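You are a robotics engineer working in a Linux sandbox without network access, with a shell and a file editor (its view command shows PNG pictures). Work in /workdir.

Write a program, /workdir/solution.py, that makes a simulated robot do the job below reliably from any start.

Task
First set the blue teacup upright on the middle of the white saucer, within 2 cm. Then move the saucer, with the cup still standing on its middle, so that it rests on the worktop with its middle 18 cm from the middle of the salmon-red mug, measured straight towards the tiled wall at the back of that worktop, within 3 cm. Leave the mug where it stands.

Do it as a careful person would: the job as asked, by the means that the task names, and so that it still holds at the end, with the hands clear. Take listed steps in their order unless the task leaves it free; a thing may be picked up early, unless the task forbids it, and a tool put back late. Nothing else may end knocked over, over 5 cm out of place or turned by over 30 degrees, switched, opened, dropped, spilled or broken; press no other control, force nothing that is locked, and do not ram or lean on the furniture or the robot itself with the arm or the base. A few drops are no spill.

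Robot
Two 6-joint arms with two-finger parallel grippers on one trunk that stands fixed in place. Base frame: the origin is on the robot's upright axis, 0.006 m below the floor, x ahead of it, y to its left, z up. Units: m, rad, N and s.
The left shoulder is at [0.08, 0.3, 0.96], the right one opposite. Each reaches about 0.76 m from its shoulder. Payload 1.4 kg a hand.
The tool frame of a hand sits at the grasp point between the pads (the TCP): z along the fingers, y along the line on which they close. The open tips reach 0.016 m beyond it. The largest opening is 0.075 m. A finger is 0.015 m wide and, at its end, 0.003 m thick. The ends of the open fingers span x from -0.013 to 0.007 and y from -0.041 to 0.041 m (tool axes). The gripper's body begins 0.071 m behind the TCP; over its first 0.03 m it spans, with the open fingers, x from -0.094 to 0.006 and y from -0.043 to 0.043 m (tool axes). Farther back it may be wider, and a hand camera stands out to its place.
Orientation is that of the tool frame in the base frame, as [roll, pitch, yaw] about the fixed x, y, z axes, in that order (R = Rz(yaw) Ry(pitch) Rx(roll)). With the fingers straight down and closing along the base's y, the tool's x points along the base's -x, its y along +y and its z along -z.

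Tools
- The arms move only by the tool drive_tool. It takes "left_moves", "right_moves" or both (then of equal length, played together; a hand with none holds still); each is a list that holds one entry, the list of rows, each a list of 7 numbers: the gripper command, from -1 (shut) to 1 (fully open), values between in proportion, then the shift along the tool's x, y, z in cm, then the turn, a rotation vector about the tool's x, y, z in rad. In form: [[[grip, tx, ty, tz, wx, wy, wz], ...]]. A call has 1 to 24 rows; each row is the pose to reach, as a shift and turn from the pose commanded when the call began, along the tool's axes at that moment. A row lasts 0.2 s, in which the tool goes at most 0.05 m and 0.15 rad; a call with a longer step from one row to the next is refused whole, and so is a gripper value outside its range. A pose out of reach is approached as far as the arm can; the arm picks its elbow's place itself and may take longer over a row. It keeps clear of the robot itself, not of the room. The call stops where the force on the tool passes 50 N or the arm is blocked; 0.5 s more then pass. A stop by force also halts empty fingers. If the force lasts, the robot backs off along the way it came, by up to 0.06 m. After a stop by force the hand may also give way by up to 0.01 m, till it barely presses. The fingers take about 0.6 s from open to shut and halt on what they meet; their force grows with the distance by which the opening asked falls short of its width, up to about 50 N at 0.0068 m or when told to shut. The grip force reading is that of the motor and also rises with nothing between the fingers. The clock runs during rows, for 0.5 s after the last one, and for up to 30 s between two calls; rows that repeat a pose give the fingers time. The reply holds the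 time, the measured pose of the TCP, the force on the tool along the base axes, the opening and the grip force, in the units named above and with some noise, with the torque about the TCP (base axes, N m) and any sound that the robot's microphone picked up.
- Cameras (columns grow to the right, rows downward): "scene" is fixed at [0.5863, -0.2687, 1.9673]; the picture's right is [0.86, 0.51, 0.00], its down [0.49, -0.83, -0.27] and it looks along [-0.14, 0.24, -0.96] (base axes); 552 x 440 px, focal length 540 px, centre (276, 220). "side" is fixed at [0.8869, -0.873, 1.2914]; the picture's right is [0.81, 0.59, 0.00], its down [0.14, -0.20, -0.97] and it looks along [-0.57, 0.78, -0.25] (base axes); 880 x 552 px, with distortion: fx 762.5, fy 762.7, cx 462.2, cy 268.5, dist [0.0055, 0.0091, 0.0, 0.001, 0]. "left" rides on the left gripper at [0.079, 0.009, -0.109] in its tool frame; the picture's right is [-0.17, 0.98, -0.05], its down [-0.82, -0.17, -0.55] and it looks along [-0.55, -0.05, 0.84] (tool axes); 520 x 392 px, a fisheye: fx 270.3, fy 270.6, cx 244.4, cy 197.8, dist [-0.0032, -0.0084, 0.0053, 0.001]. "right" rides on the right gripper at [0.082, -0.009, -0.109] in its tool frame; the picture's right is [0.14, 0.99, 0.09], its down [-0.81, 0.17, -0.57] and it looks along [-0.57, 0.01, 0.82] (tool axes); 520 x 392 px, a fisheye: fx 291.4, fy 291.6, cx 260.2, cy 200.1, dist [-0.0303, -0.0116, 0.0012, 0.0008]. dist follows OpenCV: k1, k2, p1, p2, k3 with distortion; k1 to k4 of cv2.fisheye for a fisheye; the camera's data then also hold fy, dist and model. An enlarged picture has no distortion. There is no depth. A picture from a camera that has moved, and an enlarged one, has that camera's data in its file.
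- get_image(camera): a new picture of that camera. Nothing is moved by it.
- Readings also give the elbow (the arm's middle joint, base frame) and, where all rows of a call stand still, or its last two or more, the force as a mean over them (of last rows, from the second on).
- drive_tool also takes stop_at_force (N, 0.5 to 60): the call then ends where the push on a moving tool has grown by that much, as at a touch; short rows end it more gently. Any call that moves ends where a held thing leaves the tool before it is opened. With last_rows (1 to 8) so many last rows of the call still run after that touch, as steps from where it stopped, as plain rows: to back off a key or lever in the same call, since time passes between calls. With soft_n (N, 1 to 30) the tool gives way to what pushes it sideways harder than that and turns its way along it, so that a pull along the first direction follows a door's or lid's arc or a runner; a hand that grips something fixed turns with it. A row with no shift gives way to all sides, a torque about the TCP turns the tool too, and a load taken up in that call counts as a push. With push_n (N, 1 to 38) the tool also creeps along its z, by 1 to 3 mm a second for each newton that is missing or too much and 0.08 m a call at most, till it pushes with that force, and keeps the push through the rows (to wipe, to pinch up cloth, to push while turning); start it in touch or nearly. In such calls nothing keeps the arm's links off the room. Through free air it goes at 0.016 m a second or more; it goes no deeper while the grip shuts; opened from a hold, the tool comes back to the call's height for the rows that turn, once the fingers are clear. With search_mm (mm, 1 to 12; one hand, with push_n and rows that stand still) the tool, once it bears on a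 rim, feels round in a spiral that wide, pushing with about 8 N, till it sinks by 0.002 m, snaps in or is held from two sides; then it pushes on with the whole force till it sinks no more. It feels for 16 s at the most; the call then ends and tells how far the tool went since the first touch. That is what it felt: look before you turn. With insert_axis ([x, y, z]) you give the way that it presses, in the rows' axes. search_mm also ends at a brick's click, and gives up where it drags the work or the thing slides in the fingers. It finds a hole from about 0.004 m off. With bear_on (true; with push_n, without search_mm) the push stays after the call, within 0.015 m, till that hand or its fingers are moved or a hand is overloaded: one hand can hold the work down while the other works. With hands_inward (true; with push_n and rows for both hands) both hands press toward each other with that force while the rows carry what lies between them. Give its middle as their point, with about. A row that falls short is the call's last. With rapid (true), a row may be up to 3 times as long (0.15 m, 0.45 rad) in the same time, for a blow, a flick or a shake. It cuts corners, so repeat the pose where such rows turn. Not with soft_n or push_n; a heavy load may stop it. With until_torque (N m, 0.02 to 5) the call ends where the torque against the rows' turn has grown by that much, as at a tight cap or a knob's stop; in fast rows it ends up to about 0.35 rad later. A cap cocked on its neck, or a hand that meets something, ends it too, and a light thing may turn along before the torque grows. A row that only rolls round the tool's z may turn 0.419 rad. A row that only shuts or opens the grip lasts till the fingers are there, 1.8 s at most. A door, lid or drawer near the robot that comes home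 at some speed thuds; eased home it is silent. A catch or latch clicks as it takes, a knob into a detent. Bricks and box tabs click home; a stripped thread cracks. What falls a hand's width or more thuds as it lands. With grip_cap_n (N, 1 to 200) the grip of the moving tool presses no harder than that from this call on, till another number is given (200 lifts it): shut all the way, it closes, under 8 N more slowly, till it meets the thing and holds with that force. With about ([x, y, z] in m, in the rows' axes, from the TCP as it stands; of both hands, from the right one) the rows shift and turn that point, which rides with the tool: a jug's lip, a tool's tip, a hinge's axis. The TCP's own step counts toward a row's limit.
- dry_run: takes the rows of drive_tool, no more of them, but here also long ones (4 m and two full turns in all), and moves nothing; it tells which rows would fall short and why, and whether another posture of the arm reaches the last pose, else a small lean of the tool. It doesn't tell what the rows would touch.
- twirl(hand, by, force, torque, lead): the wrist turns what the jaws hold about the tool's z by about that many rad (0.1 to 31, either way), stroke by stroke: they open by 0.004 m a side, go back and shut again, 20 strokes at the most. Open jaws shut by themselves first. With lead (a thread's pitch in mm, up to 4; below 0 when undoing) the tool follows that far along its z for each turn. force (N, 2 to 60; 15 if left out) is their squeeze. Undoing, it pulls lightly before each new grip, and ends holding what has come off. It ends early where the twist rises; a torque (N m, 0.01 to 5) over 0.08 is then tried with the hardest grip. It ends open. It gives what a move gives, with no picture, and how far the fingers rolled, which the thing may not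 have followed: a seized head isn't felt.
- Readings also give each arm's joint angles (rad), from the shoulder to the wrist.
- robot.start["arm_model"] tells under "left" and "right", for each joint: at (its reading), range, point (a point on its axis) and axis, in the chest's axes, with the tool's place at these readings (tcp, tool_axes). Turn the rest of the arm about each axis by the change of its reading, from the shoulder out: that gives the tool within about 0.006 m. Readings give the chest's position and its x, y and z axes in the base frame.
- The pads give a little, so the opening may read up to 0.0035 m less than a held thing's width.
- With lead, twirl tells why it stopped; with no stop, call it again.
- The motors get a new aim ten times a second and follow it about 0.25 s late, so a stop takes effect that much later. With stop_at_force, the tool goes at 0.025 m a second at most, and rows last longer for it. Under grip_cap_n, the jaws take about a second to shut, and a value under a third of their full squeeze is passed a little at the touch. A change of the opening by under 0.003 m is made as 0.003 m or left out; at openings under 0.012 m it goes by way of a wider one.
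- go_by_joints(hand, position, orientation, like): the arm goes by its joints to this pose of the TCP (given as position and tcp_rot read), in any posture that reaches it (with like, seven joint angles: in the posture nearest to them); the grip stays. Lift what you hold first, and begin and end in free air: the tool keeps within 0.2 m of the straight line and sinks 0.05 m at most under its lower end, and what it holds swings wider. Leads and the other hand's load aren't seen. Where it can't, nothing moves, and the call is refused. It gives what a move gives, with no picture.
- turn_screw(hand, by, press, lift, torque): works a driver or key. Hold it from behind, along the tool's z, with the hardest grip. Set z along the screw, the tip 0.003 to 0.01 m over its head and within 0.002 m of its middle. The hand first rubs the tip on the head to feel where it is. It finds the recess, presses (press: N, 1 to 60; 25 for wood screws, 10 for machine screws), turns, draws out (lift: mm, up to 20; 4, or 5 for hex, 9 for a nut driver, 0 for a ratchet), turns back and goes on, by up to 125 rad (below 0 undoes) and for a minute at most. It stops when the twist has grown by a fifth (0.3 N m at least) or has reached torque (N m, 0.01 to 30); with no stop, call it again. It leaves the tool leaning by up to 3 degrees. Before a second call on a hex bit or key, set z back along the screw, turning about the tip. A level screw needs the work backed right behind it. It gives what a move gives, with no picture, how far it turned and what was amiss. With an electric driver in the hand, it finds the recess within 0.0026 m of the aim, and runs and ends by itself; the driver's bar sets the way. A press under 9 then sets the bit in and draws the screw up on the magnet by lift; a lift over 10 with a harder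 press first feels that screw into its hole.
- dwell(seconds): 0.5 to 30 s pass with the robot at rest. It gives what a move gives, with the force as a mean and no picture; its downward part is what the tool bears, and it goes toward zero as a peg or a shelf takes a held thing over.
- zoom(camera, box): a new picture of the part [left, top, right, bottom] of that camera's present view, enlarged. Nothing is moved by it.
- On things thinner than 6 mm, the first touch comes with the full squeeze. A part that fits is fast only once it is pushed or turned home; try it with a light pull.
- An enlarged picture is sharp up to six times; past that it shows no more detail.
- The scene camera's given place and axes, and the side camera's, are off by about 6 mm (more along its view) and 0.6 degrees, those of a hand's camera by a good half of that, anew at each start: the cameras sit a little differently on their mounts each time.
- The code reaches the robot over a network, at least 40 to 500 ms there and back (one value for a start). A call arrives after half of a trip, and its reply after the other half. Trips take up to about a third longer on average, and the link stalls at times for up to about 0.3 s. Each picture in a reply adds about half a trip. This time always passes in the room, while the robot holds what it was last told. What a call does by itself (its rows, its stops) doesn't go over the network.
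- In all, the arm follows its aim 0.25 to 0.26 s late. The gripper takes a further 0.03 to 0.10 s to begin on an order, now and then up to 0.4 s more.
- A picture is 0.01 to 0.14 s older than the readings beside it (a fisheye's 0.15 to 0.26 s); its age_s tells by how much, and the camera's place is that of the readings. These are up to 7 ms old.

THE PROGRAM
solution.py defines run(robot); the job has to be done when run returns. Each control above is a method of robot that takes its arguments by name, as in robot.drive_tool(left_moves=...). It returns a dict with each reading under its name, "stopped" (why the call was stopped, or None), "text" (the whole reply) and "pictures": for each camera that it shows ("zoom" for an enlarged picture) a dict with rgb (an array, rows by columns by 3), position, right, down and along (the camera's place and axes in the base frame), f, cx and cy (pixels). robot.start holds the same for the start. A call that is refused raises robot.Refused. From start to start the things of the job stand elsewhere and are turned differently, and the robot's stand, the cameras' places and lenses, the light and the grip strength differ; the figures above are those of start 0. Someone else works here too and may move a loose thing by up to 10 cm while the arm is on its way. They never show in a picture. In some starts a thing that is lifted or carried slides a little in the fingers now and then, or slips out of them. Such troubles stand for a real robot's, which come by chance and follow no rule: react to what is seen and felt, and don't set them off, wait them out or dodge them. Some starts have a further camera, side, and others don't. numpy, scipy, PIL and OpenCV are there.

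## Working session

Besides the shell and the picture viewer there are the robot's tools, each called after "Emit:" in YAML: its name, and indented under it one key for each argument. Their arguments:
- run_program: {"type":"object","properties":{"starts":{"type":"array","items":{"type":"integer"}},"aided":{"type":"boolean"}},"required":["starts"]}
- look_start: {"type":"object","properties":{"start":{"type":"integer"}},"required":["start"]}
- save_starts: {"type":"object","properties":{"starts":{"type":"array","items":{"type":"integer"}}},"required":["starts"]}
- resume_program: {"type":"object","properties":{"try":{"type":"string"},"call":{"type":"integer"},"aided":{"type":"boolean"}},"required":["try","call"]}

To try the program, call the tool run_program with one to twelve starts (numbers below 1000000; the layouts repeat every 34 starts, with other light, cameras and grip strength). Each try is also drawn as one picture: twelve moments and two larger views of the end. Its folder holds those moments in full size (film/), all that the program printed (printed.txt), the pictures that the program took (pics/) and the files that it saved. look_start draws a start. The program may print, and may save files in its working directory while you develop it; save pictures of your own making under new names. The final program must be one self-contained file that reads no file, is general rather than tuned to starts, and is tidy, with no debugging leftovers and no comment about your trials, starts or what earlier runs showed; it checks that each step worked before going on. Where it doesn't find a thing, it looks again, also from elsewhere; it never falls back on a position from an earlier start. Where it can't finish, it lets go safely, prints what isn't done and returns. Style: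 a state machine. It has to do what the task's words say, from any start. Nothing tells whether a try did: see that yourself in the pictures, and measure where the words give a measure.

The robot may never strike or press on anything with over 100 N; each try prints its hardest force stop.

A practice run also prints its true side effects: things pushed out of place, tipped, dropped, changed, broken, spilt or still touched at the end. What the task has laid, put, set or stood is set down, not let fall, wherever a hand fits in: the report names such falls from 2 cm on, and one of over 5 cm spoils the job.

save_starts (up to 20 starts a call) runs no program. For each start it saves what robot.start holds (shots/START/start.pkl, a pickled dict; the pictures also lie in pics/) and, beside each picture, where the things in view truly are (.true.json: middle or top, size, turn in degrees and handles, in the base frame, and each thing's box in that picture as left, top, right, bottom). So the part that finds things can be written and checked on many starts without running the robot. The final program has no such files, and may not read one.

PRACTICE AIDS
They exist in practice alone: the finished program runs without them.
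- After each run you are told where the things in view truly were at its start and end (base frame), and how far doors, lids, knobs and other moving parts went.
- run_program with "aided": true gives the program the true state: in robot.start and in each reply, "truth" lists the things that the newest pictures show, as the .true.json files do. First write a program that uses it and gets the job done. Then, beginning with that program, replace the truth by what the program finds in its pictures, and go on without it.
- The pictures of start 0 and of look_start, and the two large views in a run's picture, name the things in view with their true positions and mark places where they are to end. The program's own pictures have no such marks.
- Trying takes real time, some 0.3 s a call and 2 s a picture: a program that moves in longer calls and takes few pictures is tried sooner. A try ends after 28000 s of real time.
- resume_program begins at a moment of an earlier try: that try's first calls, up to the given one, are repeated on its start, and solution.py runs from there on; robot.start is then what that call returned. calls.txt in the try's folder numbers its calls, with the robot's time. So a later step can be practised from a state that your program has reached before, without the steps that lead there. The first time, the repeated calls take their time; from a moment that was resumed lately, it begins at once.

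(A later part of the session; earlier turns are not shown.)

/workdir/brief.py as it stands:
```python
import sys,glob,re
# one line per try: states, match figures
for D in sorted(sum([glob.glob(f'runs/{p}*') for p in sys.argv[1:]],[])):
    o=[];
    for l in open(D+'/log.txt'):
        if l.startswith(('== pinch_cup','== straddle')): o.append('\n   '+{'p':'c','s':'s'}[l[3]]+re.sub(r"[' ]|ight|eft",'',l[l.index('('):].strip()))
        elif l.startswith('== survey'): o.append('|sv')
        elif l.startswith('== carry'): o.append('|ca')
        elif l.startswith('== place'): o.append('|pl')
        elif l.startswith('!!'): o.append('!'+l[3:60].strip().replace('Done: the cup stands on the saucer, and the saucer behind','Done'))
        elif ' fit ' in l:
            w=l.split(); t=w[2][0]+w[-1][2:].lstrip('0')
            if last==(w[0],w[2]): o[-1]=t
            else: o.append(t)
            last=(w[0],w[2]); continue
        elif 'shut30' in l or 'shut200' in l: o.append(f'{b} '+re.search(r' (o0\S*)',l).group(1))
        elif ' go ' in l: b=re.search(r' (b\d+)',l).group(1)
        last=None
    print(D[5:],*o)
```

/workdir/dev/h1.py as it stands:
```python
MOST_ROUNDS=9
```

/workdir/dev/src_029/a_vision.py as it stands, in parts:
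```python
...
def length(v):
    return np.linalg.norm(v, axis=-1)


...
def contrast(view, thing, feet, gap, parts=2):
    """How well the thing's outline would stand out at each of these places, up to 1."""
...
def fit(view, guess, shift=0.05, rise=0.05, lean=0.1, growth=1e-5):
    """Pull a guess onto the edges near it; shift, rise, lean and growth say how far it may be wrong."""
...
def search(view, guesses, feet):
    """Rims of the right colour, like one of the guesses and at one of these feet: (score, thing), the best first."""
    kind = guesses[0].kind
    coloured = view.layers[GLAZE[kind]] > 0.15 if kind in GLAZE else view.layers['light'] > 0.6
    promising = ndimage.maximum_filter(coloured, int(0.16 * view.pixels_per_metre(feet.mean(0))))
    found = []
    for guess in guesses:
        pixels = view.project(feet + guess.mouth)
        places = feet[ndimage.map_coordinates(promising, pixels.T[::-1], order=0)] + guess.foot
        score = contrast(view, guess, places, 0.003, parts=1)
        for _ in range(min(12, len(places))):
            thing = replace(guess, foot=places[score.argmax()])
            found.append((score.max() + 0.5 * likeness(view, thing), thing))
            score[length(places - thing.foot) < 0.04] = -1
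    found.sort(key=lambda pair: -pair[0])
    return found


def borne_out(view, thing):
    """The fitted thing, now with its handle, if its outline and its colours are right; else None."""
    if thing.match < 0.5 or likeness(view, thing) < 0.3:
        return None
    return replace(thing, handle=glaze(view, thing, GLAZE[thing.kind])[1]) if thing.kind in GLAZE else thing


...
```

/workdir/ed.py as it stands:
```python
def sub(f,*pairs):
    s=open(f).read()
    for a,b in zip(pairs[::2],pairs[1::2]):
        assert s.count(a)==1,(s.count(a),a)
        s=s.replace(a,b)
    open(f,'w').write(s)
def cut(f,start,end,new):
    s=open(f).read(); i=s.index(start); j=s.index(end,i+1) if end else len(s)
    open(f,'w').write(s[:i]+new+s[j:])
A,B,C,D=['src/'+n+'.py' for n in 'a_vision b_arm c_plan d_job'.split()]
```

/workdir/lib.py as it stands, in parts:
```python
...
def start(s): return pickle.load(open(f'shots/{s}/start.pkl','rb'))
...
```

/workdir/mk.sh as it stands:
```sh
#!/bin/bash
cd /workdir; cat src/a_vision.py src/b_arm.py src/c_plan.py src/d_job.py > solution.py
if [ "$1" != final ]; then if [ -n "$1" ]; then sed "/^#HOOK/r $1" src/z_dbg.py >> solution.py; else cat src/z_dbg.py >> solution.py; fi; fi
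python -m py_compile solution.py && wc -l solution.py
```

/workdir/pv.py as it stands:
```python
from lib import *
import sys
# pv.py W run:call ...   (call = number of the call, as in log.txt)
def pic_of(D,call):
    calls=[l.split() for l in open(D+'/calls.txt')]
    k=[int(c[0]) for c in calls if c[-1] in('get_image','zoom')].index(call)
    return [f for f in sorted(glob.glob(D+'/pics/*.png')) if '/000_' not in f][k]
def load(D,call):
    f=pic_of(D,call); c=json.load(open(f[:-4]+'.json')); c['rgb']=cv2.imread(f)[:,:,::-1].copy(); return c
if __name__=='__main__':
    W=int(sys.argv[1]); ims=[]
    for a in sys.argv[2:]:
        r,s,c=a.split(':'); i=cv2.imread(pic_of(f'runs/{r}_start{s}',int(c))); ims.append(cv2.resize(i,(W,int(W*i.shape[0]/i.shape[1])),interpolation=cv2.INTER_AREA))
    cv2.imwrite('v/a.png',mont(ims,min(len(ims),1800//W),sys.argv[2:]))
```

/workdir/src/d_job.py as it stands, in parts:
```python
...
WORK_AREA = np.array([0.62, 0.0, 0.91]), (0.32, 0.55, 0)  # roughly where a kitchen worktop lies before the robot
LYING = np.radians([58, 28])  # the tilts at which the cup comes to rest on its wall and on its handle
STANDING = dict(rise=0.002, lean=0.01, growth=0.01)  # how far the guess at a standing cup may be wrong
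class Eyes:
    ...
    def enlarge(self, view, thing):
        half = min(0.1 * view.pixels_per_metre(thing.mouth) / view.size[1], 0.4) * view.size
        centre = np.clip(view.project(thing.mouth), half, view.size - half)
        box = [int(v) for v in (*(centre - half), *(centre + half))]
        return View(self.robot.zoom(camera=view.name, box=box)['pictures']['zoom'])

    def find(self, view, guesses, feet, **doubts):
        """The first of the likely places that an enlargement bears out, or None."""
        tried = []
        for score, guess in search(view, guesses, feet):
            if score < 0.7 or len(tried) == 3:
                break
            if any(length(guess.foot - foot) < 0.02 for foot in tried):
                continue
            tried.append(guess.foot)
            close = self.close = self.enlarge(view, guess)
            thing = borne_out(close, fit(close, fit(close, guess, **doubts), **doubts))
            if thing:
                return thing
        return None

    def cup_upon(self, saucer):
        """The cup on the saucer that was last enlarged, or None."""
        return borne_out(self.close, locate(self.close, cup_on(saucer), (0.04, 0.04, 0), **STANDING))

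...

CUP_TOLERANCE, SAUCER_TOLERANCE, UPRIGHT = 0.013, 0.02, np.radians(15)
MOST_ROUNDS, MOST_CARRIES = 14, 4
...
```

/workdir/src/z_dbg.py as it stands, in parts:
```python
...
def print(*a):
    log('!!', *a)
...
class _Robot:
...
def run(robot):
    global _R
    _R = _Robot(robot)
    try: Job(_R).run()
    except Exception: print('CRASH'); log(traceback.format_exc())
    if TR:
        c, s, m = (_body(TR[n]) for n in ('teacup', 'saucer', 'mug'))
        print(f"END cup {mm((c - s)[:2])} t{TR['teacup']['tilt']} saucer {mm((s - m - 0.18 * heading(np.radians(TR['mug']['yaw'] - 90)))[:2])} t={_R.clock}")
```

```bash
cd /workdir && cat runs/035_start2/log.txt | tail -3; python - <<'E'
from ed import *
sub('src/z_dbg.py',"    _R = _Robot(robot)\n","    _R = _Robot(robot)\n    if 'scene' not in (robot.start.get('pictures') or {}): _R.start = dict(robot.start, pictures={c: robot.get_image(camera=c)['pictures'][c] for c in ('scene', 'left', 'right')})\n")
E
./mk.sh dev/h1.py
```

```text
                      ~~~~~~~~~~~~~~~~~~~~~~~^^^^^^^^^
KeyError: 'scene'

1250 solution.py
```

Emit:
resume_program:
  try: "034_start2"
  call: 83
  aided: true

```text
start 2: the program ran to its end; ended at 257 s after 108 calls; force stops 0; side effects: none; picture: runs/036_start2/film.png
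truly, at the start (base frame, m): teacup middle [0.704, -0.182, 0.937], turned -84.0 degrees; saucer middle [0.527, -0.077, 0.916], turned -92.0 degrees; deep worktop top [0.858, -0.111, 0.906], turned -93.0 degrees; mug middle [0.429, 0.193, 0.956], turned 87.0 degrees; teaspoon middle [0.576, -0.532, 0.913], turned 37.0 degrees; top drawer unit drawer middle [0.524, -0.427, 0.775], slid to 0.0 (shut 0.0, open 0.475); trivet middle [0.634, -0.358, 0.915], turned -56.0 degrees
truly, at the end (base frame, m): teacup middle [0.658, -0.071, 0.938], turned -120.0 degrees; saucer middle [0.527, -0.071, 0.916], turned -94.0 degrees; deep worktop top [0.858, -0.111, 0.906], turned -93.0 degrees; mug middle [0.429, 0.193, 0.956], turned 87.0 degrees; top drawer unit drawer middle [0.524, -0.427, 0.775], slid to 0.0 (shut 0.0, open 0.475); trivet middle [0.634, -0.358, 0.915], turned -56.0 degrees; teaspoon middle [0.576, -0.532, 0.913], turned 37.0 degrees
truly, parts that move: top drawer unit drawer slides from 0 (shut) to 475 (open) mm: 0 at the start, 0 to 0 on the way, 0 at the end
```

```bash
cd /workdir && python brief.py 036 | sed -E 's/ [scm]\.([01][0-9])//g' | cut -c1-200 | head -5; grep -E "fit cup|search cup|== pinch| go " runs/036_start2/log.txt | cut -c1-150 | head -22; python pv.py 450 034:2:86 034:2:78 034:2:$(grep -m1 "== pinch_cup call 9" runs/034_start2/log.txt | awk '{print $4+1}')
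```

```text
036_start2 |sv c.30 c.80 m.80 
   c(r,-1,15,0) c.31 !pinch_cup: the cup is not where it was |sv c.82 m.76 
   c(r,-1,15,0) c.32 !pinch_cup: the cup is not where it was |sv c.23 c.82 m.81 
   c(r,-1,15,0) c.31 !pinch_cup: the cup is not where it was |sv c.31 c.79 m.80 
   c(r,-1,15,0) c.30 !pinch_cup: the cup is not where it was |sv c.29 c.79 m.77 
  4 fit cup [557 -59 911] ax[ 1. -0.] s1.001 m0.14
  4 search cup [(1.43, [668, -84]), (0.88, [892, 300]), (0.82, [796, 364])]
  5 fit cup [667 -85 905] ax[-0. -0.] s0.997 m0.33
  5 fit cup [664 -86 905] ax[-0. -0.] s0.998 m0.30
  6 fit cup [892 301 905] ax[-0.  0.] s0.997 m0.11
  6 fit cup [893 301 905] ax[-0.  0.] s0.995 m0.12
  7 fit cup [799 364 905] ax[-0.  0.] s0.998 m0.13
  7 fit cup [799 364 905] ax[0. 0.] s0.997 m0.11
  7 search cup [(1.5, [644, -100]), (1.48, [668, -56]), (1.42, [652, -60])]
  8 fit cup [ 640 -100  919] ax[26. 14.] s1.010 m0.78
  8 fit cup [ 640 -100  919] ax[26. 14.] s1.012 m0.80
  11 go [ 589  -95 1039] err[ 0  0 -1] b32 e0.26 L0.0 o0.05 T[664 -60 938]y-120t27 S[527 -71 916]y-94t0
== pinch_cup call 11 t=133.6 ('right', -1, 15, 0)
  12 fit cup [658 -96 882] ax[20. 20.] s1.000 m0.31
  13 go [ 243 -190 1062] err[0 1 2] b31 e1.82 L0.0 o0.05 T[664 -60 938]y-120t27 S[527 -71 916]y-94t0
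  16 fit cup [575 -72 911] ax[-0. -0.] s1.000 m0.14
  16 search cup [(1.43, [668, -84]), (0.86, [892, 300]), (0.81, [796, 268])]
  17 fit cup [667 -85 905] ax[-0. -0.] s0.996 m0.31
  17 fit cup [666 -85 905] ax[ 0. -0.] s0.997 m0.17
  18 fit cup [892 301 905] ax[-0.  0.] s0.997 m0.12
  18 fit cup [893 301 905] ax[-0.  0.] s0.995 m0.12
  19 fit cup [796 268 905] ax[0. 0.] s0.998 m0.10
```

View /workdir/v/a.png

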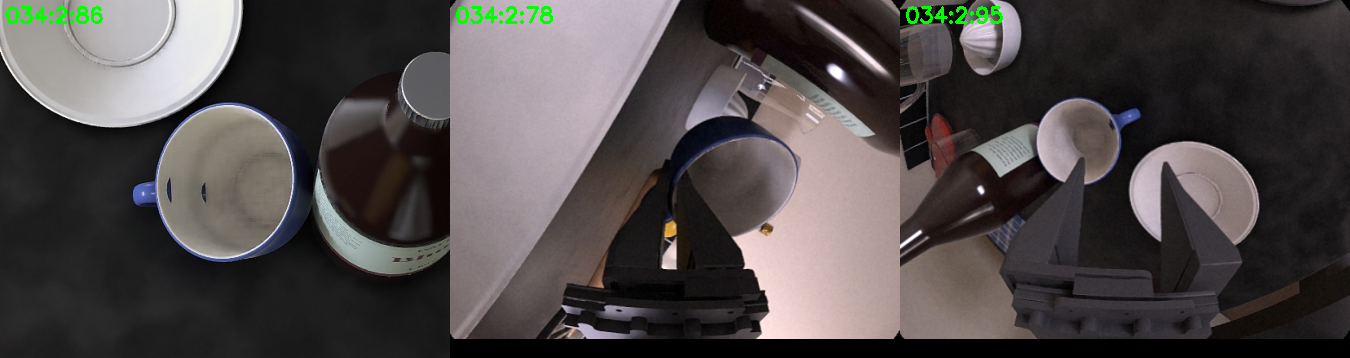

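```bash
cd /workdir && python - <<'E'
from ed import *
sub(A,"score = contrast(view, guess, places, 0.003, parts=1)","score = contrast(view, guess, places, 0.003, parts=2 if guess.tilt > 0.3 else 1)")
E
./mk.sh dev/h1.py
```

```text
1250 solution.py
```

Emit:
resume_program:
  try: "034_start2"
  call: 83
  aided: true

```text
start 2: the program ran to its end; ended at 262 s after 108 calls; force stops 0; side effects: none; picture: runs/037_start2/film.png
truly, at the start (base frame, m): teacup middle [0.704, -0.182, 0.937], turned -84.0 degrees; saucer middle [0.527, -0.077, 0.916], turned -92.0 degrees; deep worktop top [0.858, -0.111, 0.906], turned -93.0 degrees; mug middle [0.429, 0.193, 0.956], turned 87.0 degrees; teaspoon middle [0.576, -0.532, 0.913], turned 37.0 degrees; top drawer unit drawer middle [0.524, -0.427, 0.775], slid to 0.0 (shut 0.0, open 0.475); trivet middle [0.634, -0.358, 0.915], turned -56.0 degrees
truly, at the end (base frame, m): teacup middle [0.658, -0.071, 0.938], turned -120.0 degrees; saucer middle [0.527, -0.071, 0.916], turned -94.0 degrees; deep worktop top [0.858, -0.111, 0.906], turned -93.0 degrees; mug middle [0.429, 0.193, 0.956], turned 87.0 degrees; top drawer unit drawer middle [0.524, -0.427, 0.775], slid to 0.0 (shut 0.0, open 0.475); trivet middle [0.634, -0.358, 0.915], turned -56.0 degrees; teaspoon middle [0.576, -0.532, 0.913], turned 37.0 degrees
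truly, parts that move: top drawer unit drawer slides from 0 (shut) to 475 (open) mm: 0 at the start, 0 to 0 on the way, 0 at the end
```

```bash
cd /workdir && python brief.py 037 | sed -E 's/ [scm]\.([01][0-9])//g' | cut -c1-200 | head -4; grep -E "fit cup.*m0.[3-9]|search cup|== pinch| go " runs/037_start2/log.txt | cut -c1-150 | head -10
```

```text
037_start2 |sv c.30 c.77 m.77 
   c(r,-1,15,0) c.34 !pinch_cup: the cup is not where it was |sv c.79 m.79 
   c(r,-1,15,0) c.30 !pinch_cup: the cup is not where it was |sv c.21 c.79 m.81 
   c(r,-1,15,0) c.33 !pinch_cup: the cup is not where it was |sv c.31 c.79 m.78 
  4 search cup [(1.43, [668, -84]), (0.86, [892, 300]), (0.82, [796, 364])]
  5 fit cup [667 -85 905] ax[-0. -0.] s0.997 m0.33
  5 fit cup [664 -86 905] ax[-0. -0.] s0.998 m0.30
  7 search cup [(1.3, [640, -84]), (1.28, [644, -100]), (1.22, [668, -56])]
  8 fit cup [ 640 -100  919] ax[26. 14.] s1.011 m0.80
  8 fit cup [ 640 -101  920] ax[26. 15.] s1.013 m0.77
  11 go [ 589  -95 1042] err[ 0 -1  2] b32 e0.26 L0.0 o0.05 T[664 -60 938]y-120t27 S[527 -71 916]y-94t0
== pinch_cup call 11 t=134.1 ('right', -1, 15, 0)
  12 fit cup [649 -74 904] ax[13. 11.] s1.000 m0.34
  13 go [ 242 -190 1061] err[0 1 1] b30 e1.82 L0.0 o0.05 T[664 -60 938]y-120t27 S[527 -71 916]y-94t0
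```

```bash
cd /workdir && python - <<'E'
from ed import *
sub(A,"parts=2 if guess.tilt > 0.3 else 1)","parts=1)")
cut(D,"    def find(self, view","    def cup_upon",'''    def find(self, view, guesses, feet, **doubts):
        """The first likely place that an enlargement bears out, or None; of tilted guesses, the best of a few."""
        tried, found = [], []
        for score, guess in search(view, guesses, feet):
            if score < 0.7 or len(tried) == 3 or found and guess.tilt < UPRIGHT:
                break
            if any(length(guess.foot - foot) < 0.02 for foot in tried):
                continue
            tried.append(guess.foot)
            close = self.close = self.enlarge(view, guess)
            thing = borne_out(close, fit(close, fit(close, guess, **doubts), **doubts))
            if thing:
                found.append(thing)
        return max(found, key=lambda thing: thing.match, default=None)

''')
sub(D,"CUP_TOLERANCE, SAUCER_TOLERANCE, UPRIGHT = 0.013, 0.02, np.radians(15)","CUP_TOLERANCE, SAUCER_TOLERANCE = 0.013, 0.02",
"LYING = np.radians","UPRIGHT = np.radians(15)\nLYING = np.radians")
E
./mk.sh dev/h1.py
```

```text
1251 solution.py
```

Emit:
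resume_program:
  try: "034_start2"
  call: 83
  aided: true

```text
start 2: the program ran to its end; ended at 219 s after 69 calls; force stops 0; side effects: none; picture: runs/038_start2/film.png
truly, at the start (base frame, m): teacup middle [0.704, -0.182, 0.937], turned -84.0 degrees; saucer middle [0.527, -0.077, 0.916], turned -92.0 degrees; deep worktop top [0.858, -0.111, 0.906], turned -93.0 degrees; mug middle [0.429, 0.193, 0.956], turned 87.0 degrees; teaspoon middle [0.576, -0.532, 0.913], turned 37.0 degrees; top drawer unit drawer middle [0.524, -0.427, 0.775], slid to 0.0 (shut 0.0, open 0.475); trivet middle [0.634, -0.358, 0.915], turned -56.0 degrees
truly, at the end (base frame, m): teacup middle [0.619, 0.165, 0.943], turned -35.0 degrees; saucer middle [0.608, 0.17, 0.916], turned -64.0 degrees; deep worktop top [0.858, -0.111, 0.906], turned -93.0 degrees; mug middle [0.429, 0.193, 0.956], turned 87.0 degrees; top drawer unit drawer middle [0.524, -0.427, 0.775], slid to 0.0 (shut 0.0, open 0.475); trivet middle [0.634, -0.358, 0.915], turned -56.0 degrees; teaspoon middle [0.576, -0.532, 0.913], turned 37.0 degrees
truly, parts that move: top drawer unit drawer slides from 0 (shut) to 475 (open) mm: 0 at the start, 0 to 0 on the way, 0 at the end; second drawer unit drawer slides from 0 (shut) to 475 (open) mm: 0 at the start, 0 to 0 on the way, 0 at the end; right crockery cupboard door turns from 0 (shut) to 108 (open) degrees: 0 at the start, 0 to 0 on the way, 0 at the end
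```

```bash
cd /workdir && ./mk.sh final && awk 'length>120' solution.py; python -m pyflakes solution.py 2>&1 | head; cp -r src dev/src_038
```

```text
1193 solution.py
python3.13: No module named pyflakes
```

Emit:
run_program:
  starts: [204,205,206,207,208,209,210,211,212,213,214,215]

```text
start 204: the program ran to its end; ended at 86 s after 57 calls; force stops 0; side effects: none; picture: runs/039_start204/film.png
truly, at the start (base frame, m): teacup middle [0.66, -0.175, 0.946], turned -86.0 degrees; saucer middle [0.477, -0.122, 0.925], turned -28.0 degrees; deep worktop top [0.881, -0.154, 0.916], turned -97.0 degrees; lid middle [0.403, -0.345, 1.01], turned -160.0 degrees; spice jar middle [0.403, -0.345, 0.965], turned -160.0 degrees; squash bottle middle [0.545, 0.195, 1.029], turned -151.0 degrees; squash bottle cap middle [0.545, 0.195, 1.139], turned -151.0 degrees; mug middle [0.473, 0.029, 0.961], turned 83.0 degrees; teaspoon middle [0.571, -0.545, 0.923], turned 34.0 degrees; top drawer unit drawer middle [0.526, -0.446, 0.784], slid to 0.0 (shut 0.0, open 0.475); trivet middle [0.61, -0.384, 0.924], turned -37.0 degrees; juice glass middle [0.572, -0.664, 0.957], turned -154.0 degrees
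truly, at the end (base frame, m): teacup middle [0.663, -0.019, 0.953], turned -39.0 degrees; saucer middle [0.653, -0.013, 0.925], turned 2.0 degrees; deep worktop top [0.881, -0.154, 0.916], turned -97.0 degrees; lid middle [0.403, -0.345, 1.01], turned -160.0 degrees; spice jar middle [0.403, -0.345, 0.965], turned -160.0 degrees; squash bottle middle [0.545, 0.195, 1.029], turned -151.0 degrees; squash bottle cap middle [0.545, 0.195, 1.139], turned -151.0 degrees; mug middle [0.473, 0.029, 0.961], turned 83.0 degrees; trivet middle [0.61, -0.384, 0.924], turned -37.0 degrees; top drawer unit drawer middle [0.526, -0.446, 0.784], slid to 0.0 (shut 0.0, open 0.475); teaspoon middle [0.571, -0.545, 0.923], turned 34.0 degrees
truly, parts that move: top drawer unit drawer slides from 0 (shut) to 475 (open) mm: 0 at the start, 0 to 0 on the way, 0 at the end; second drawer unit drawer slides from 0 (shut) to 475 (open) mm: 0 at the start, 0 to 0 on the way, 0 at the end
Done: the cup stands on the saucer, and the saucer behind the mug.

start 205: the program ran to its end; ended at 164 s after 89 calls; force stops 0; side effects: none; picture: runs/039_start205/film.png
truly, at the start (base frame, m): teacup middle [0.646, -0.166, 0.942], turned -106.0 degrees; saucer middle [0.517, -0.26, 0.921], turned 96.0 degrees; deep worktop top [0.893, -0.079, 0.911], turned -91.0 degrees; olive oil bottle middle [0.524, 0.182, 1.055], turned 81.0 degrees; mug middle [0.478, -0.009, 0.96], turned 89.0 degrees; top drawer unit drawer middle [0.571, -0.408, 0.78], slid to 0.0 (shut 0.0, open 0.475); spice jar middle [0.585, -0.471, 0.961], turned -161.0 degrees; lid middle [0.585, -0.471, 1.006], turned -161.0 degrees; left crockery cupboard door middle [0.382, 0.391, 0.512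], turned to 0.0 degrees (shut 0.0, open 108.0); lid middle [0.524, 0.182, 1.193], turned 81.0 degrees; second drawer unit drawer middle [0.571, -0.408, 0.636], slid to 0.0 (shut 0.0, open 0.475); trivet middle [0.689, -0.373, 0.92], turned -95.0 degrees; right crockery cupboard door middle [0.378, 0.062, 0.512], turned to 0.0 degrees (shut 0.0, open 108.0)
truly, at the end (base frame, m): teacup middle [0.658, -0.037, 0.948], turned -76.0 degrees; saucer middle [0.655, -0.023, 0.921], turned 138.0 degrees; deep worktop top [0.893, -0.079, 0.911], turned -91.0 degrees; olive oil bottle middle [0.524, 0.182, 1.055], turned 81.0 degrees; lid middle [0.524, 0.182, 1.193], turned 81.0 degrees; mug middle [0.478, -0.009, 0.96], turned 89.0 degrees; lid middle [0.585, -0.471, 1.006], turned -161.0 degrees; spice jar middle [0.585, -0.471, 0.961], turned -161.0 degrees; top drawer unit drawer middle [0.571, -0.408, 0.78], slid to 0.0 (shut 0.0, open 0.475)
truly, parts that move: top drawer unit drawer slides from 0 (shut) to 475 (open) mm: 0 at the start, 0 to 0 on the way, 0 at the end; left crockery cupboard door turns from 0 (shut) to 108 (open) degrees: 0 at the start, 0 to 0 on the way, 0 at the end; second drawer unit drawer slides from 0 (shut) to 475 (open) mm: 0 at the start, 0 to 0 on the way, 0 at the end; right crockery cupboard door turns from 0 (shut) to 108 (open) degrees: 0 at the start, 0 to 0 on the way, 0 at the end
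pinch_cup: the cup has been moved
pinch_cup: the fingers have missed the cup
Done: the cup stands on the saucer, and the saucer behind the mug.

start 206: the program ran to its end; ended at 126 s after 67 calls; force stops 0; side effects: none; picture: runs/039_start206/film.png
truly, at the start (base frame, m): teacup middle [0.704, -0.182, 0.937], turned -84.0 degrees; saucer middle [0.527, -0.077, 0.916], turned -92.0 degrees; deep worktop top [0.858, -0.111, 0.906], turned -93.0 degrees; mug middle [0.429, 0.193, 0.956], turned 87.0 degrees; teaspoon middle [0.576, -0.532, 0.913], turned 37.0 degrees; top drawer unit drawer middle [0.524, -0.427, 0.775], slid to 0.0 (shut 0.0, open 0.475); trivet middle [0.634, -0.358, 0.915], turned -56.0 degrees
truly, at the end (base frame, m): teacup middle [0.621, 0.17, 0.943], turned -11.0 degrees; saucer middle [0.607, 0.169, 0.916], turned -64.0 degrees; deep worktop top [0.858, -0.111, 0.906], turned -93.0 degrees; mug middle [0.429, 0.193, 0.956], turned 87.0 degrees; top drawer unit drawer middle [0.524, -0.427, 0.775], slid to 0.0 (shut 0.0, open 0.475); trivet middle [0.634, -0.358, 0.915], turned -56.0 degrees; teaspoon middle [0.576, -0.532, 0.913], turned 37.0 degrees
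truly, parts that move: top drawer unit drawer slides from 0 (shut) to 475 (open) mm: 0 at the start, 0 to 0 on the way, 0 at the end; second drawer unit drawer slides from 0 (shut) to 475 (open) mm: 0 at the start, 0 to 0 on the way, 0 at the end; right crockery cupboard door turns from 0 (shut) to 108 (open) degrees: 0 at the start, 0 to 0 on the way, 0 at the end
pinch_cup: the cup has been moved
Done: the cup stands on the saucer, and the saucer behind the mug.

start 207: the program ran to its end; ended at 146 s after 94 calls; force stops 0; side effects: none; picture: runs/039_start207/film.png
truly, at the start (base frame, m): teacup middle [0.744, 0.012, 0.942], turned -71.0 degrees; saucer middle [0.507, -0.114, 0.921], turned 55.0 degrees; deep worktop top [0.912, 0.044, 0.912], turned -91.0 degrees; mug middle [0.494, 0.202, 0.963], turned 89.0 degrees; top drawer unit drawer middle [0.586, -0.28, 0.78], slid to 0.0 (shut 0.0, open 0.475); condiment bottle middle [0.592, 0.364, 1.028], turned 104.0 degrees; second drawer unit drawer middle [0.586, -0.28, 0.637], slid to 0.0 (shut 0.0, open 0.475); lid middle [0.592, 0.364, 1.139], turned 104.0 degrees; teaspoon middle [0.664, -0.375, 0.919], turned -23.0 degrees; right crockery cupboard door middle [0.4, 0.193, 0.512], turned to 0.0 degrees (shut 0.0, open 108.0); trivet middle [0.709, -0.238, 0.92], turned -85.0 degrees; left crockery cupboard door middle [0.408, 0.522, 0.512], turned to 0.0 degrees (shut 0.0, open 108.0)
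truly, at the end (base frame, m): teacup middle [0.681, 0.18, 0.949], turned 44.0 degrees; saucer middle [0.674, 0.173, 0.921], turned 95.0 degrees; deep worktop top [0.912, 0.044, 0.912], turned -91.0 degrees; mug middle [0.494, 0.202, 0.963], turned 89.0 degrees; condiment bottle middle [0.592, 0.364, 1.028], turned 104.0 degrees; lid middle [0.592, 0.364, 1.139], turned 104.0 degrees; top drawer unit drawer middle [0.586, -0.28, 0.78], slid to 0.0 (shut 0.0, open 0.475)
truly, parts that move: top drawer unit drawer slides from 0 (shut) to 475 (open) mm: 0 at the start, 0 to 0 on the way, 0 at the end; second drawer unit drawer slides from 0 (shut) to 475 (open) mm: 0 at the start, 0 to 0 on the way, 0 at the end; right crockery cupboard door turns from 0 (shut) to 108 (open) degrees: 0 at the start, 0 to 0 on the way, 0 at the end; left crockery cupboard door turns from 0 (shut) to 108 (open) degrees: 0 at the start, 0 to 0 on the way, 0 at the end
pinch_cup: the cup is not where it was
Done: the cup stands on the saucer, and the saucer behind the mug.

start 208: the program ran to its end; ended at 111 s after 61 calls; force stops 0; side effects: none; picture: runs/039_start208/film.png
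truly, at the start (base frame, m): teacup middle [0.653, -0.133, 0.938], turned -87.0 degrees; saucer middle [0.514, -0.128, 0.917], turned 103.0 degrees; deep worktop top [0.926, -0.082, 0.907], turned -95.0 degrees; mug middle [0.504, 0.213, 0.956], turned 85.0 degrees; top drawer unit drawer middle [0.58, -0.385, 0.776], slid to 0.0 (shut 0.0, open 0.475); box grater middle [0.564, 0.427, 1.025], turned 148.0 degrees; second drawer unit drawer middle [0.58, -0.385, 0.632], slid to 0.0 (shut 0.0, open 0.475); trivet middle [0.702, -0.307, 0.916], turned -111.0 degrees; left crockery cupboard door middle [0.452, 0.425, 0.508], turned to 0.0 degrees (shut 0.0, open 108.0); side plate middle [0.572, 0.283, 0.539], turned -103.0 degrees; right crockery cupboard door middle [0.423, 0.098, 0.508], turned to 0.0 degrees (shut 0.0, open 108.0); teaspoon middle [0.663, -0.535, 0.914], turned -11.0 degrees
truly, at the end (base frame, m): teacup middle [0.691, 0.176, 0.944], turned -15.0 degrees; saucer middle [0.681, 0.179, 0.917], turned 142.0 degrees; deep worktop top [0.926, -0.082, 0.907], turned -95.0 degrees; mug middle [0.504, 0.213, 0.956], turned 85.0 degrees; box grater middle [0.564, 0.427, 1.025], turned 148.0 degrees; top drawer unit drawer middle [0.58, -0.385, 0.776], slid to 0.0 (shut 0.0, open 0.475)
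truly, parts that move: top drawer unit drawer slides from 0 (shut) to 475 (open) mm: 0 at the start, 0 to 0 on the way, 0 at the end; second drawer unit drawer slides from 0 (shut) to 475 (open) mm: 0 at the start, 0 to 0 on the way, 0 at the end; left crockery cupboard door turns from 0 (shut) to 108 (open) degrees: 0 at the start, 0 to 0 on the way, 0 at the end; right crockery cupboard door turns from 0 (shut) to 108 (open) degrees: 0 at the start, 0 to 0 on the way, 0 at the end
Done: the cup stands on the saucer, and the saucer behind the mug.

start 209: the program ran to its end; ended at 122 s after 61 calls; force stops 0; side effects: none; picture: runs/039_start209/film.png
truly, at the start (base frame, m): teacup middle [0.694, -0.073, 0.933], turned -107.0 degrees; saucer middle [0.459, -0.083, 0.912], turned -145.0 degrees; deep worktop top [0.851, -0.07, 0.902], turned -90.0 degrees; mug middle [0.411, 0.213, 0.952], turned 90.0 degrees; lid middle [0.481, 0.361, 0.996], turned -61.0 degrees; spice jar middle [0.481, 0.361, 0.952], turned -61.0 degrees; condiment bottle middle [0.504, -0.335, 1.018], turned 158.0 degrees; lid middle [0.504, -0.335, 1.129], turned 158.0 degrees; teaspoon middle [0.585, -0.538, 0.909], turned 3.0 degrees; top drawer unit drawer middle [0.531, -0.401, 0.771], slid to 0.0 (shut 0.0, open 0.475); juice glass middle [0.635, -0.63, 0.943], turned -111.0 degrees
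truly, at the end (base frame, m): teacup middle [0.598, 0.183, 0.939], turned -68.0 degrees; saucer middle [0.595, 0.192, 0.912], turned -126.0 degrees; deep worktop top [0.851, -0.07, 0.902], turned -90.0 degrees; mug middle [0.411, 0.213, 0.952], turned 90.0 degrees; lid middle [0.481, 0.361, 0.996], turned -61.0 degrees; spice jar middle [0.481, 0.361, 0.952], turned -61.0 degrees; condiment bottle middle [0.504, -0.335, 1.018], turned 158.0 degrees; lid middle [0.504, -0.335, 1.129], turned 158.0 degrees; top drawer unit drawer middle [0.531, -0.401, 0.771], slid to 0.0 (shut 0.0, open 0.475)
truly, parts that move: top drawer unit drawer slides from 0 (shut) to 475 (open) mm: 0 at the start, 0 to 0 on the way, 0 at the end; second drawer unit drawer slides from 0 (shut) to 475 (open) mm: 0 at the start, 0 to 0 on the way, 0 at the end; right crockery cupboard door turns from 0 (shut) to 108 (open) degrees: 0 at the start, 0 to 0 on the way, 0 at the end
Done: the cup stands on the saucer, and the saucer behind the mug.

start 210: the program ran to its end; ended at 94 s after 59 calls; force stops 0; side effects: none; picture: runs/039_start210/film.png
truly, at the start (base frame, m): teacup middle [0.631, -0.105, 0.948], turned -103.0 degrees; saucer middle [0.489, -0.125, 0.927], turned 170.0 degrees; deep worktop top [0.861, -0.048, 0.917], turned -95.0 degrees; lid middle [0.528, 0.267, 1.011], turned -154.0 degrees; spice jar middle [0.528, 0.267, 0.967], turned -154.0 degrees; beer bottle middle [0.472, -0.351, 1.057], turned 143.0 degrees; mug middle [0.48, 0.124, 0.967], turned 85.0 degrees; beer bottle cap middle [0.472, -0.351, 1.192], turned 143.0 degrees; juice glass middle [0.583, -0.565, 0.958], turned -92.0 degrees; top drawer unit drawer middle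 [0.516, -0.353, 0.786], slid to 0.0 (shut 0.0, open 0.475); teaspoon middle [0.61, -0.477, 0.924], turned -4.0 degrees
truly, at the end (base frame, m): teacup middle [0.667, 0.087, 0.954], turned -37.0 degrees; saucer middle [0.658, 0.094, 0.927], turned -151.0 degrees; deep worktop top [0.861, -0.048, 0.917], turned -95.0 degrees; beer bottle middle [0.472, -0.351, 1.057], turned 143.0 degrees; beer bottle cap middle [0.472, -0.351, 1.192], turned 143.0 degrees; lid middle [0.528, 0.267, 1.011], turned -154.0 degrees; spice jar middle [0.528, 0.267, 0.967], turned -154.0 degrees; mug middle [0.48, 0.124, 0.967], turned 85.0 degrees; top drawer unit drawer middle [0.516, -0.353, 0.786], slid to 0.0 (shut 0.0, open 0.475); trivet middle [0.659, -0.33, 0.926], turned -105.0 degrees
truly, parts that move: top drawer unit drawer slides from 0 (shut) to 475 (open) mm: 0 at the start, 0 to 0 on the way, 0 at the end; second drawer unit drawer slides from 0 (shut) to 475 (open) mm: 0 at the start, 0 to 0 on the way, 0 at the end
Done: the cup stands on the saucer, and the saucer behind the mug.

start 211: the program ran to its end; ended at 89 s after 59 calls; force stops 0; side effects: none; picture: runs/039_start211/film.png
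truly, at the start (base frame, m): teacup middle [0.615, -0.1, 0.936], turned -91.0 degrees; saucer middle [0.458, -0.203, 0.915], turned 13.0 degrees; deep worktop top [0.843, -0.099, 0.905], turned -91.0 degrees; mug middle [0.408, -0.012, 0.954], turned 89.0 degrees; top drawer unit drawer middle [0.52, -0.427, 0.774], slid to 0.0 (shut 0.0, open 0.475); teaspoon middle [0.574, -0.544, 0.912], turned 1.0 degrees; trivet middle [0.645, -0.325, 0.914], turned -44.0 degrees
truly, at the end (base frame, m): teacup middle [0.592, -0.035, 0.942], turned -63.0 degrees; saucer middle [0.586, -0.028, 0.915], turned 43.0 degrees; deep worktop top [0.843, -0.099, 0.905], turned -91.0 degrees; mug middle [0.408, -0.012, 0.954], turned 89.0 degrees; top drawer unit drawer middle [0.52, -0.427, 0.774], slid to 0.0 (shut 0.0, open 0.475); trivet middle [0.645, -0.325, 0.914], turned -44.0 degrees
truly, parts that move: top drawer unit drawer slides from 0 (shut) to 475 (open) mm: 0 at the start, 0 to 0 on the way, 0 at the end; second drawer unit drawer slides from 0 (shut) to 475 (open) mm: 0 at the start, 0 to 0 on the way, 0 at the end
Done: the cup stands on the saucer, and the saucer behind the mug.

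start 212: the program ran to its end; ended at 125 s after 74 calls; force stops 0; side effects: none; picture: runs/039_start212/film.png
truly, at the start (base frame, m): teacup middle [0.686, 0.004, 0.938], turned -89.0 degrees; saucer middle [0.511, -0.061, 0.917], turned -16.0 degrees; deep worktop top [0.902, -0.02, 0.907], turned -90.0 degrees; mug middle [0.489, 0.219, 0.956], turned 90.0 degrees; box grater middle [0.535, 0.416, 1.025], turned -94.0 degrees; top drawer unit drawer middle [0.583, -0.352, 0.776], slid to 0.0 (shut 0.0, open 0.475); second drawer unit drawer middle [0.583, -0.352, 0.632], slid to 0.0 (shut 0.0, open 0.475); left crockery cupboard door middle [0.386, 0.445, 0.508], turned to 0.0 degrees (shut 0.0, open 108.0); trivet middle [0.718, -0.234, 0.916], turned -94.0 degrees; right crockery cupboard door middle [0.386, 0.116, 0.508], turned to 0.0 degrees (shut 0.0, open 108.0); juice glass middle [0.675, -0.545, 0.948], turned -70.0 degrees
truly, at the end (base frame, m): teacup middle [0.672, 0.19, 0.944], turned -72.0 degrees; saucer middle [0.67, 0.201, 0.917], turned 12.0 degrees; deep worktop top [0.902, -0.02, 0.907], turned -90.0 degrees; mug middle [0.489, 0.219, 0.956], turned 90.0 degrees; box grater middle [0.535, 0.416, 1.025], turned -94.0 degrees; top drawer unit drawer middle [0.583, -0.352, 0.776], slid to 0.0 (shut 0.0, open 0.475)
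truly, parts that move: top drawer unit drawer slides from 0 (shut) to 475 (open) mm: 0 at the start, 0 to 0 on the way, 0 at the end; second drawer unit drawer slides from 0 (shut) to 475 (open) mm: 0 at the start, 0 to 0 on the way, 0 at the end; left crockery cupboard door turns from 0 (shut) to 108 (open) degrees: 0 at the start, 0 to 0 on the way, 0 at the end; right crockery cupboard door turns from 0 (shut) to 108 (open) degrees: 0 at the start, 0 to 0 on the way, 0 at the end
pinch_cup: the cup is not where it was
Done: the cup stands on the saucer, and the saucer behind the mug.

start 213: the program ran to its end; ended at 110 s after 59 calls; force stops 0; side effects: none; picture: runs/039_start213/film.png
truly, at the start (base frame, m): teacup middle [0.642, -0.028, 0.934], turned -90.0 degrees; saucer middle [0.468, -0.052, 0.913], turned 84.0 degrees; deep worktop top [0.836, -0.047, 0.903], turned -90.0 degrees; mug middle [0.429, 0.179, 0.951], turned 90.0 degrees; top drawer unit drawer middle [0.521, -0.382, 0.772], slid to 0.0 (shut 0.0, open 0.475); teaspoon middle [0.598, -0.498, 0.91], turned -2.0 degrees
truly, at the end (base frame, m): teacup middle [0.616, 0.157, 0.94], turned -60.0 degrees; saucer middle [0.609, 0.166, 0.913], turned 104.0 degrees; deep worktop top [0.836, -0.047, 0.903], turned -90.0 degrees; mug middle [0.429, 0.179, 0.951], turned 90.0 degrees; top drawer unit drawer middle [0.521, -0.382, 0.772], slid to 0.0 (shut 0.0, open 0.475)
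truly, parts that move: top drawer unit drawer slides from 0 (shut) to 475 (open) mm: 0 at the start, 0 to 0 on the way, 0 at the end; second drawer unit drawer slides from 0 (shut) to 475 (open) mm: 0 at the start, 0 to 0 on the way, 0 at the end; right crockery cupboard door turns from 0 (shut) to 108 (open) degrees: 0 at the start, 0 to 0 on the way, 0 at the end
Done: the cup stands on the saucer, and the saucer behind the mug.

start 214: the program ran to its end; ended at 113 s after 57 calls; force stops 0; side effects: none; picture: runs/039_start214/film.png
truly, at the start (base frame, m): teacup middle [0.767, -0.023, 0.948], turned -75.0 degrees; saucer middle [0.478, -0.047, 0.927], turned 128.0 degrees; deep worktop top [0.858, 0.012, 0.917], turned -86.0 degrees; mug middle [0.404, 0.2, 0.963], turned 94.0 degrees; coffee jar lid middle [0.491, 0.422, 1.025], turned -77.0 degrees; coffee jar middle [0.491, 0.422, 0.976], turned -77.0 degrees; top drawer unit drawer middle [0.561, -0.34, 0.786], slid to 0.0 (shut 0.0, open 0.475); teaspoon middle [0.626, -0.412, 0.924], turned 38.0 degrees
truly, at the end (base frame, m): teacup middle [0.595, 0.19, 0.954], turned -56.0 degrees; saucer middle [0.588, 0.194, 0.927], turned 127.0 degrees; deep worktop top [0.858, 0.012, 0.917], turned -86.0 degrees; mug middle [0.404, 0.2, 0.963], turned 94.0 degrees; coffee jar lid middle [0.491, 0.422, 1.025], turned -77.0 degrees; coffee jar middle [0.491, 0.422, 0.976], turned -77.0 degrees; top drawer unit drawer middle [0.561, -0.34, 0.786], slid to 0.0 (shut 0.0, open 0.475); teaspoon middle [0.626, -0.412, 0.924], turned 38.0 degrees
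truly, parts that move: top drawer unit drawer slides from 0 (shut) to 475 (open) mm: 0 at the start, 0 to 0 on the way, 0 at the end; second drawer unit drawer slides from 0 (shut) to 475 (open) mm: 0 at the start, 0 to 0 on the way, 0 at the end; right crockery cupboard door turns from 0 (shut) to 108 (open) degrees: 0 at the start, 0 to 0 on the way, 0 at the end
Done: the cup stands on the saucer, and the saucer behind the mug.

start 215: the program ran to its end; ended at 133 s after 81 calls; force stops 0; side effects: none; picture: runs/039_start215/film.png
truly, at the start (base frame, m): teacup middle [0.702, -0.156, 0.942], turned -82.0 degrees; saucer middle [0.515, -0.077, 0.921], turned 27.0 degrees; deep worktop top [0.854, -0.155, 0.911], turned -94.0 degrees; mug middle [0.495, 0.116, 0.96], turned 86.0 degrees; top drawer unit drawer middle [0.512, -0.463, 0.78], slid to 0.0 (shut 0.0, open 0.475); teaspoon middle [0.574, -0.538, 0.918], turned -24.0 degrees; trivet middle [0.627, -0.397, 0.92], turned -130.0 degrees; juice glass middle [0.607, -0.643, 0.952], turned -46.0 degrees
truly, at the end (base frame, m): teacup middle [0.691, 0.084, 0.948], turned -13.0 degrees; saucer middle [0.676, 0.082, 0.921], turned 38.0 degrees; deep worktop top [0.854, -0.155, 0.911], turned -94.0 degrees; mug middle [0.495, 0.116, 0.96], turned 86.0 degrees; top drawer unit drawer middle [0.512, -0.463, 0.78], slid to 0.0 (shut 0.0, open 0.475); trivet middle [0.627, -0.397, 0.92], turned -130.0 degrees
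truly, parts that move: top drawer unit drawer slides from 0 (shut) to 475 (open) mm: 0 at the start, 0 to 0 on the way, 0 at the end; second drawer unit drawer slides from 0 (shut) to 475 (open) mm: 0 at the start, 0 to 0 on the way, 0 at the end
carry_cup: stopped in row 7 (right hand): the held thing left the tool; the commanded pose is now the measured one
Done: the cup stands on the saucer, and the saucer behind the mug.
```

```bash
cd /workdir && cat > chk.py <<'E'
import sys,numpy as np
# lines: start cupx cupy cupyaw saucerx saucery mugx mugy mugyaw (mm, degrees; from "truly, at the end")
h=lambda d:np.array([np.cos(np.radians(d)),np.sin(np.radians(d))]); n=np.linalg.norm
for l in sys.stdin:
    s,cx,cy,ca,sx,sy,mx,my,ma=map(int,l.split()); S=np.array([sx,sy]); C=np.array([cx,cy]); M=np.array([mx,my])
    print(s,f'cup {n(C-13*h(ca)-S):.0f} (box {n(C-S):.0f}) saucer {n(M-20*h(ma)+180*h(ma-90)-S):.0f} (box {n(M+180*h(ma-90)-S):.0f})')
E
python chk.py <<'E'
204 663 -19 -39 653 -13 473 29 83
205 658 -37 -76 655 -23 478 -9 89
206 621 170 -11 607 169 429 193 87
207 681 180 44 674 173 494 202 89
208 691 176 -15 681 179 504 213 85
209 598 183 -68 595 192 411 213 90
210 667 87 -37 658 94 480 124 85
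211 592 -35 -63 586 -28 408 -12 89
212 672 190 -72 670 201 489 219 90
213 616 157 -60 609 166 429 179 90
214 595 190 -56 588 194 404 200 94
215 691 84 -13 676 82 495 116 86
E
```

```text
204 cup 2 (box 12) saucer 4 (box 20)
205 cup 1 (box 14) saucer 10 (box 11)
206 cup 4 (box 14) saucer 5 (box 15)
207 cup 3 (box 10) saucer 6 (box 26)
208 cup 3 (box 10) saucer 2 (box 18)
209 cup 4 (box 9) saucer 4 (box 21)
210 cup 2 (box 11) saucer 6 (box 14)
211 cup 5 (box 9) saucer 7 (box 13)
212 cup 2 (box 11) saucer 2 (box 18)
213 cup 2 (box 11) saucer 7 (box 13)
214 cup 7 (box 8) saucer 3 (box 19)
215 cup 5 (box 15) saucer 3 (box 21)
```

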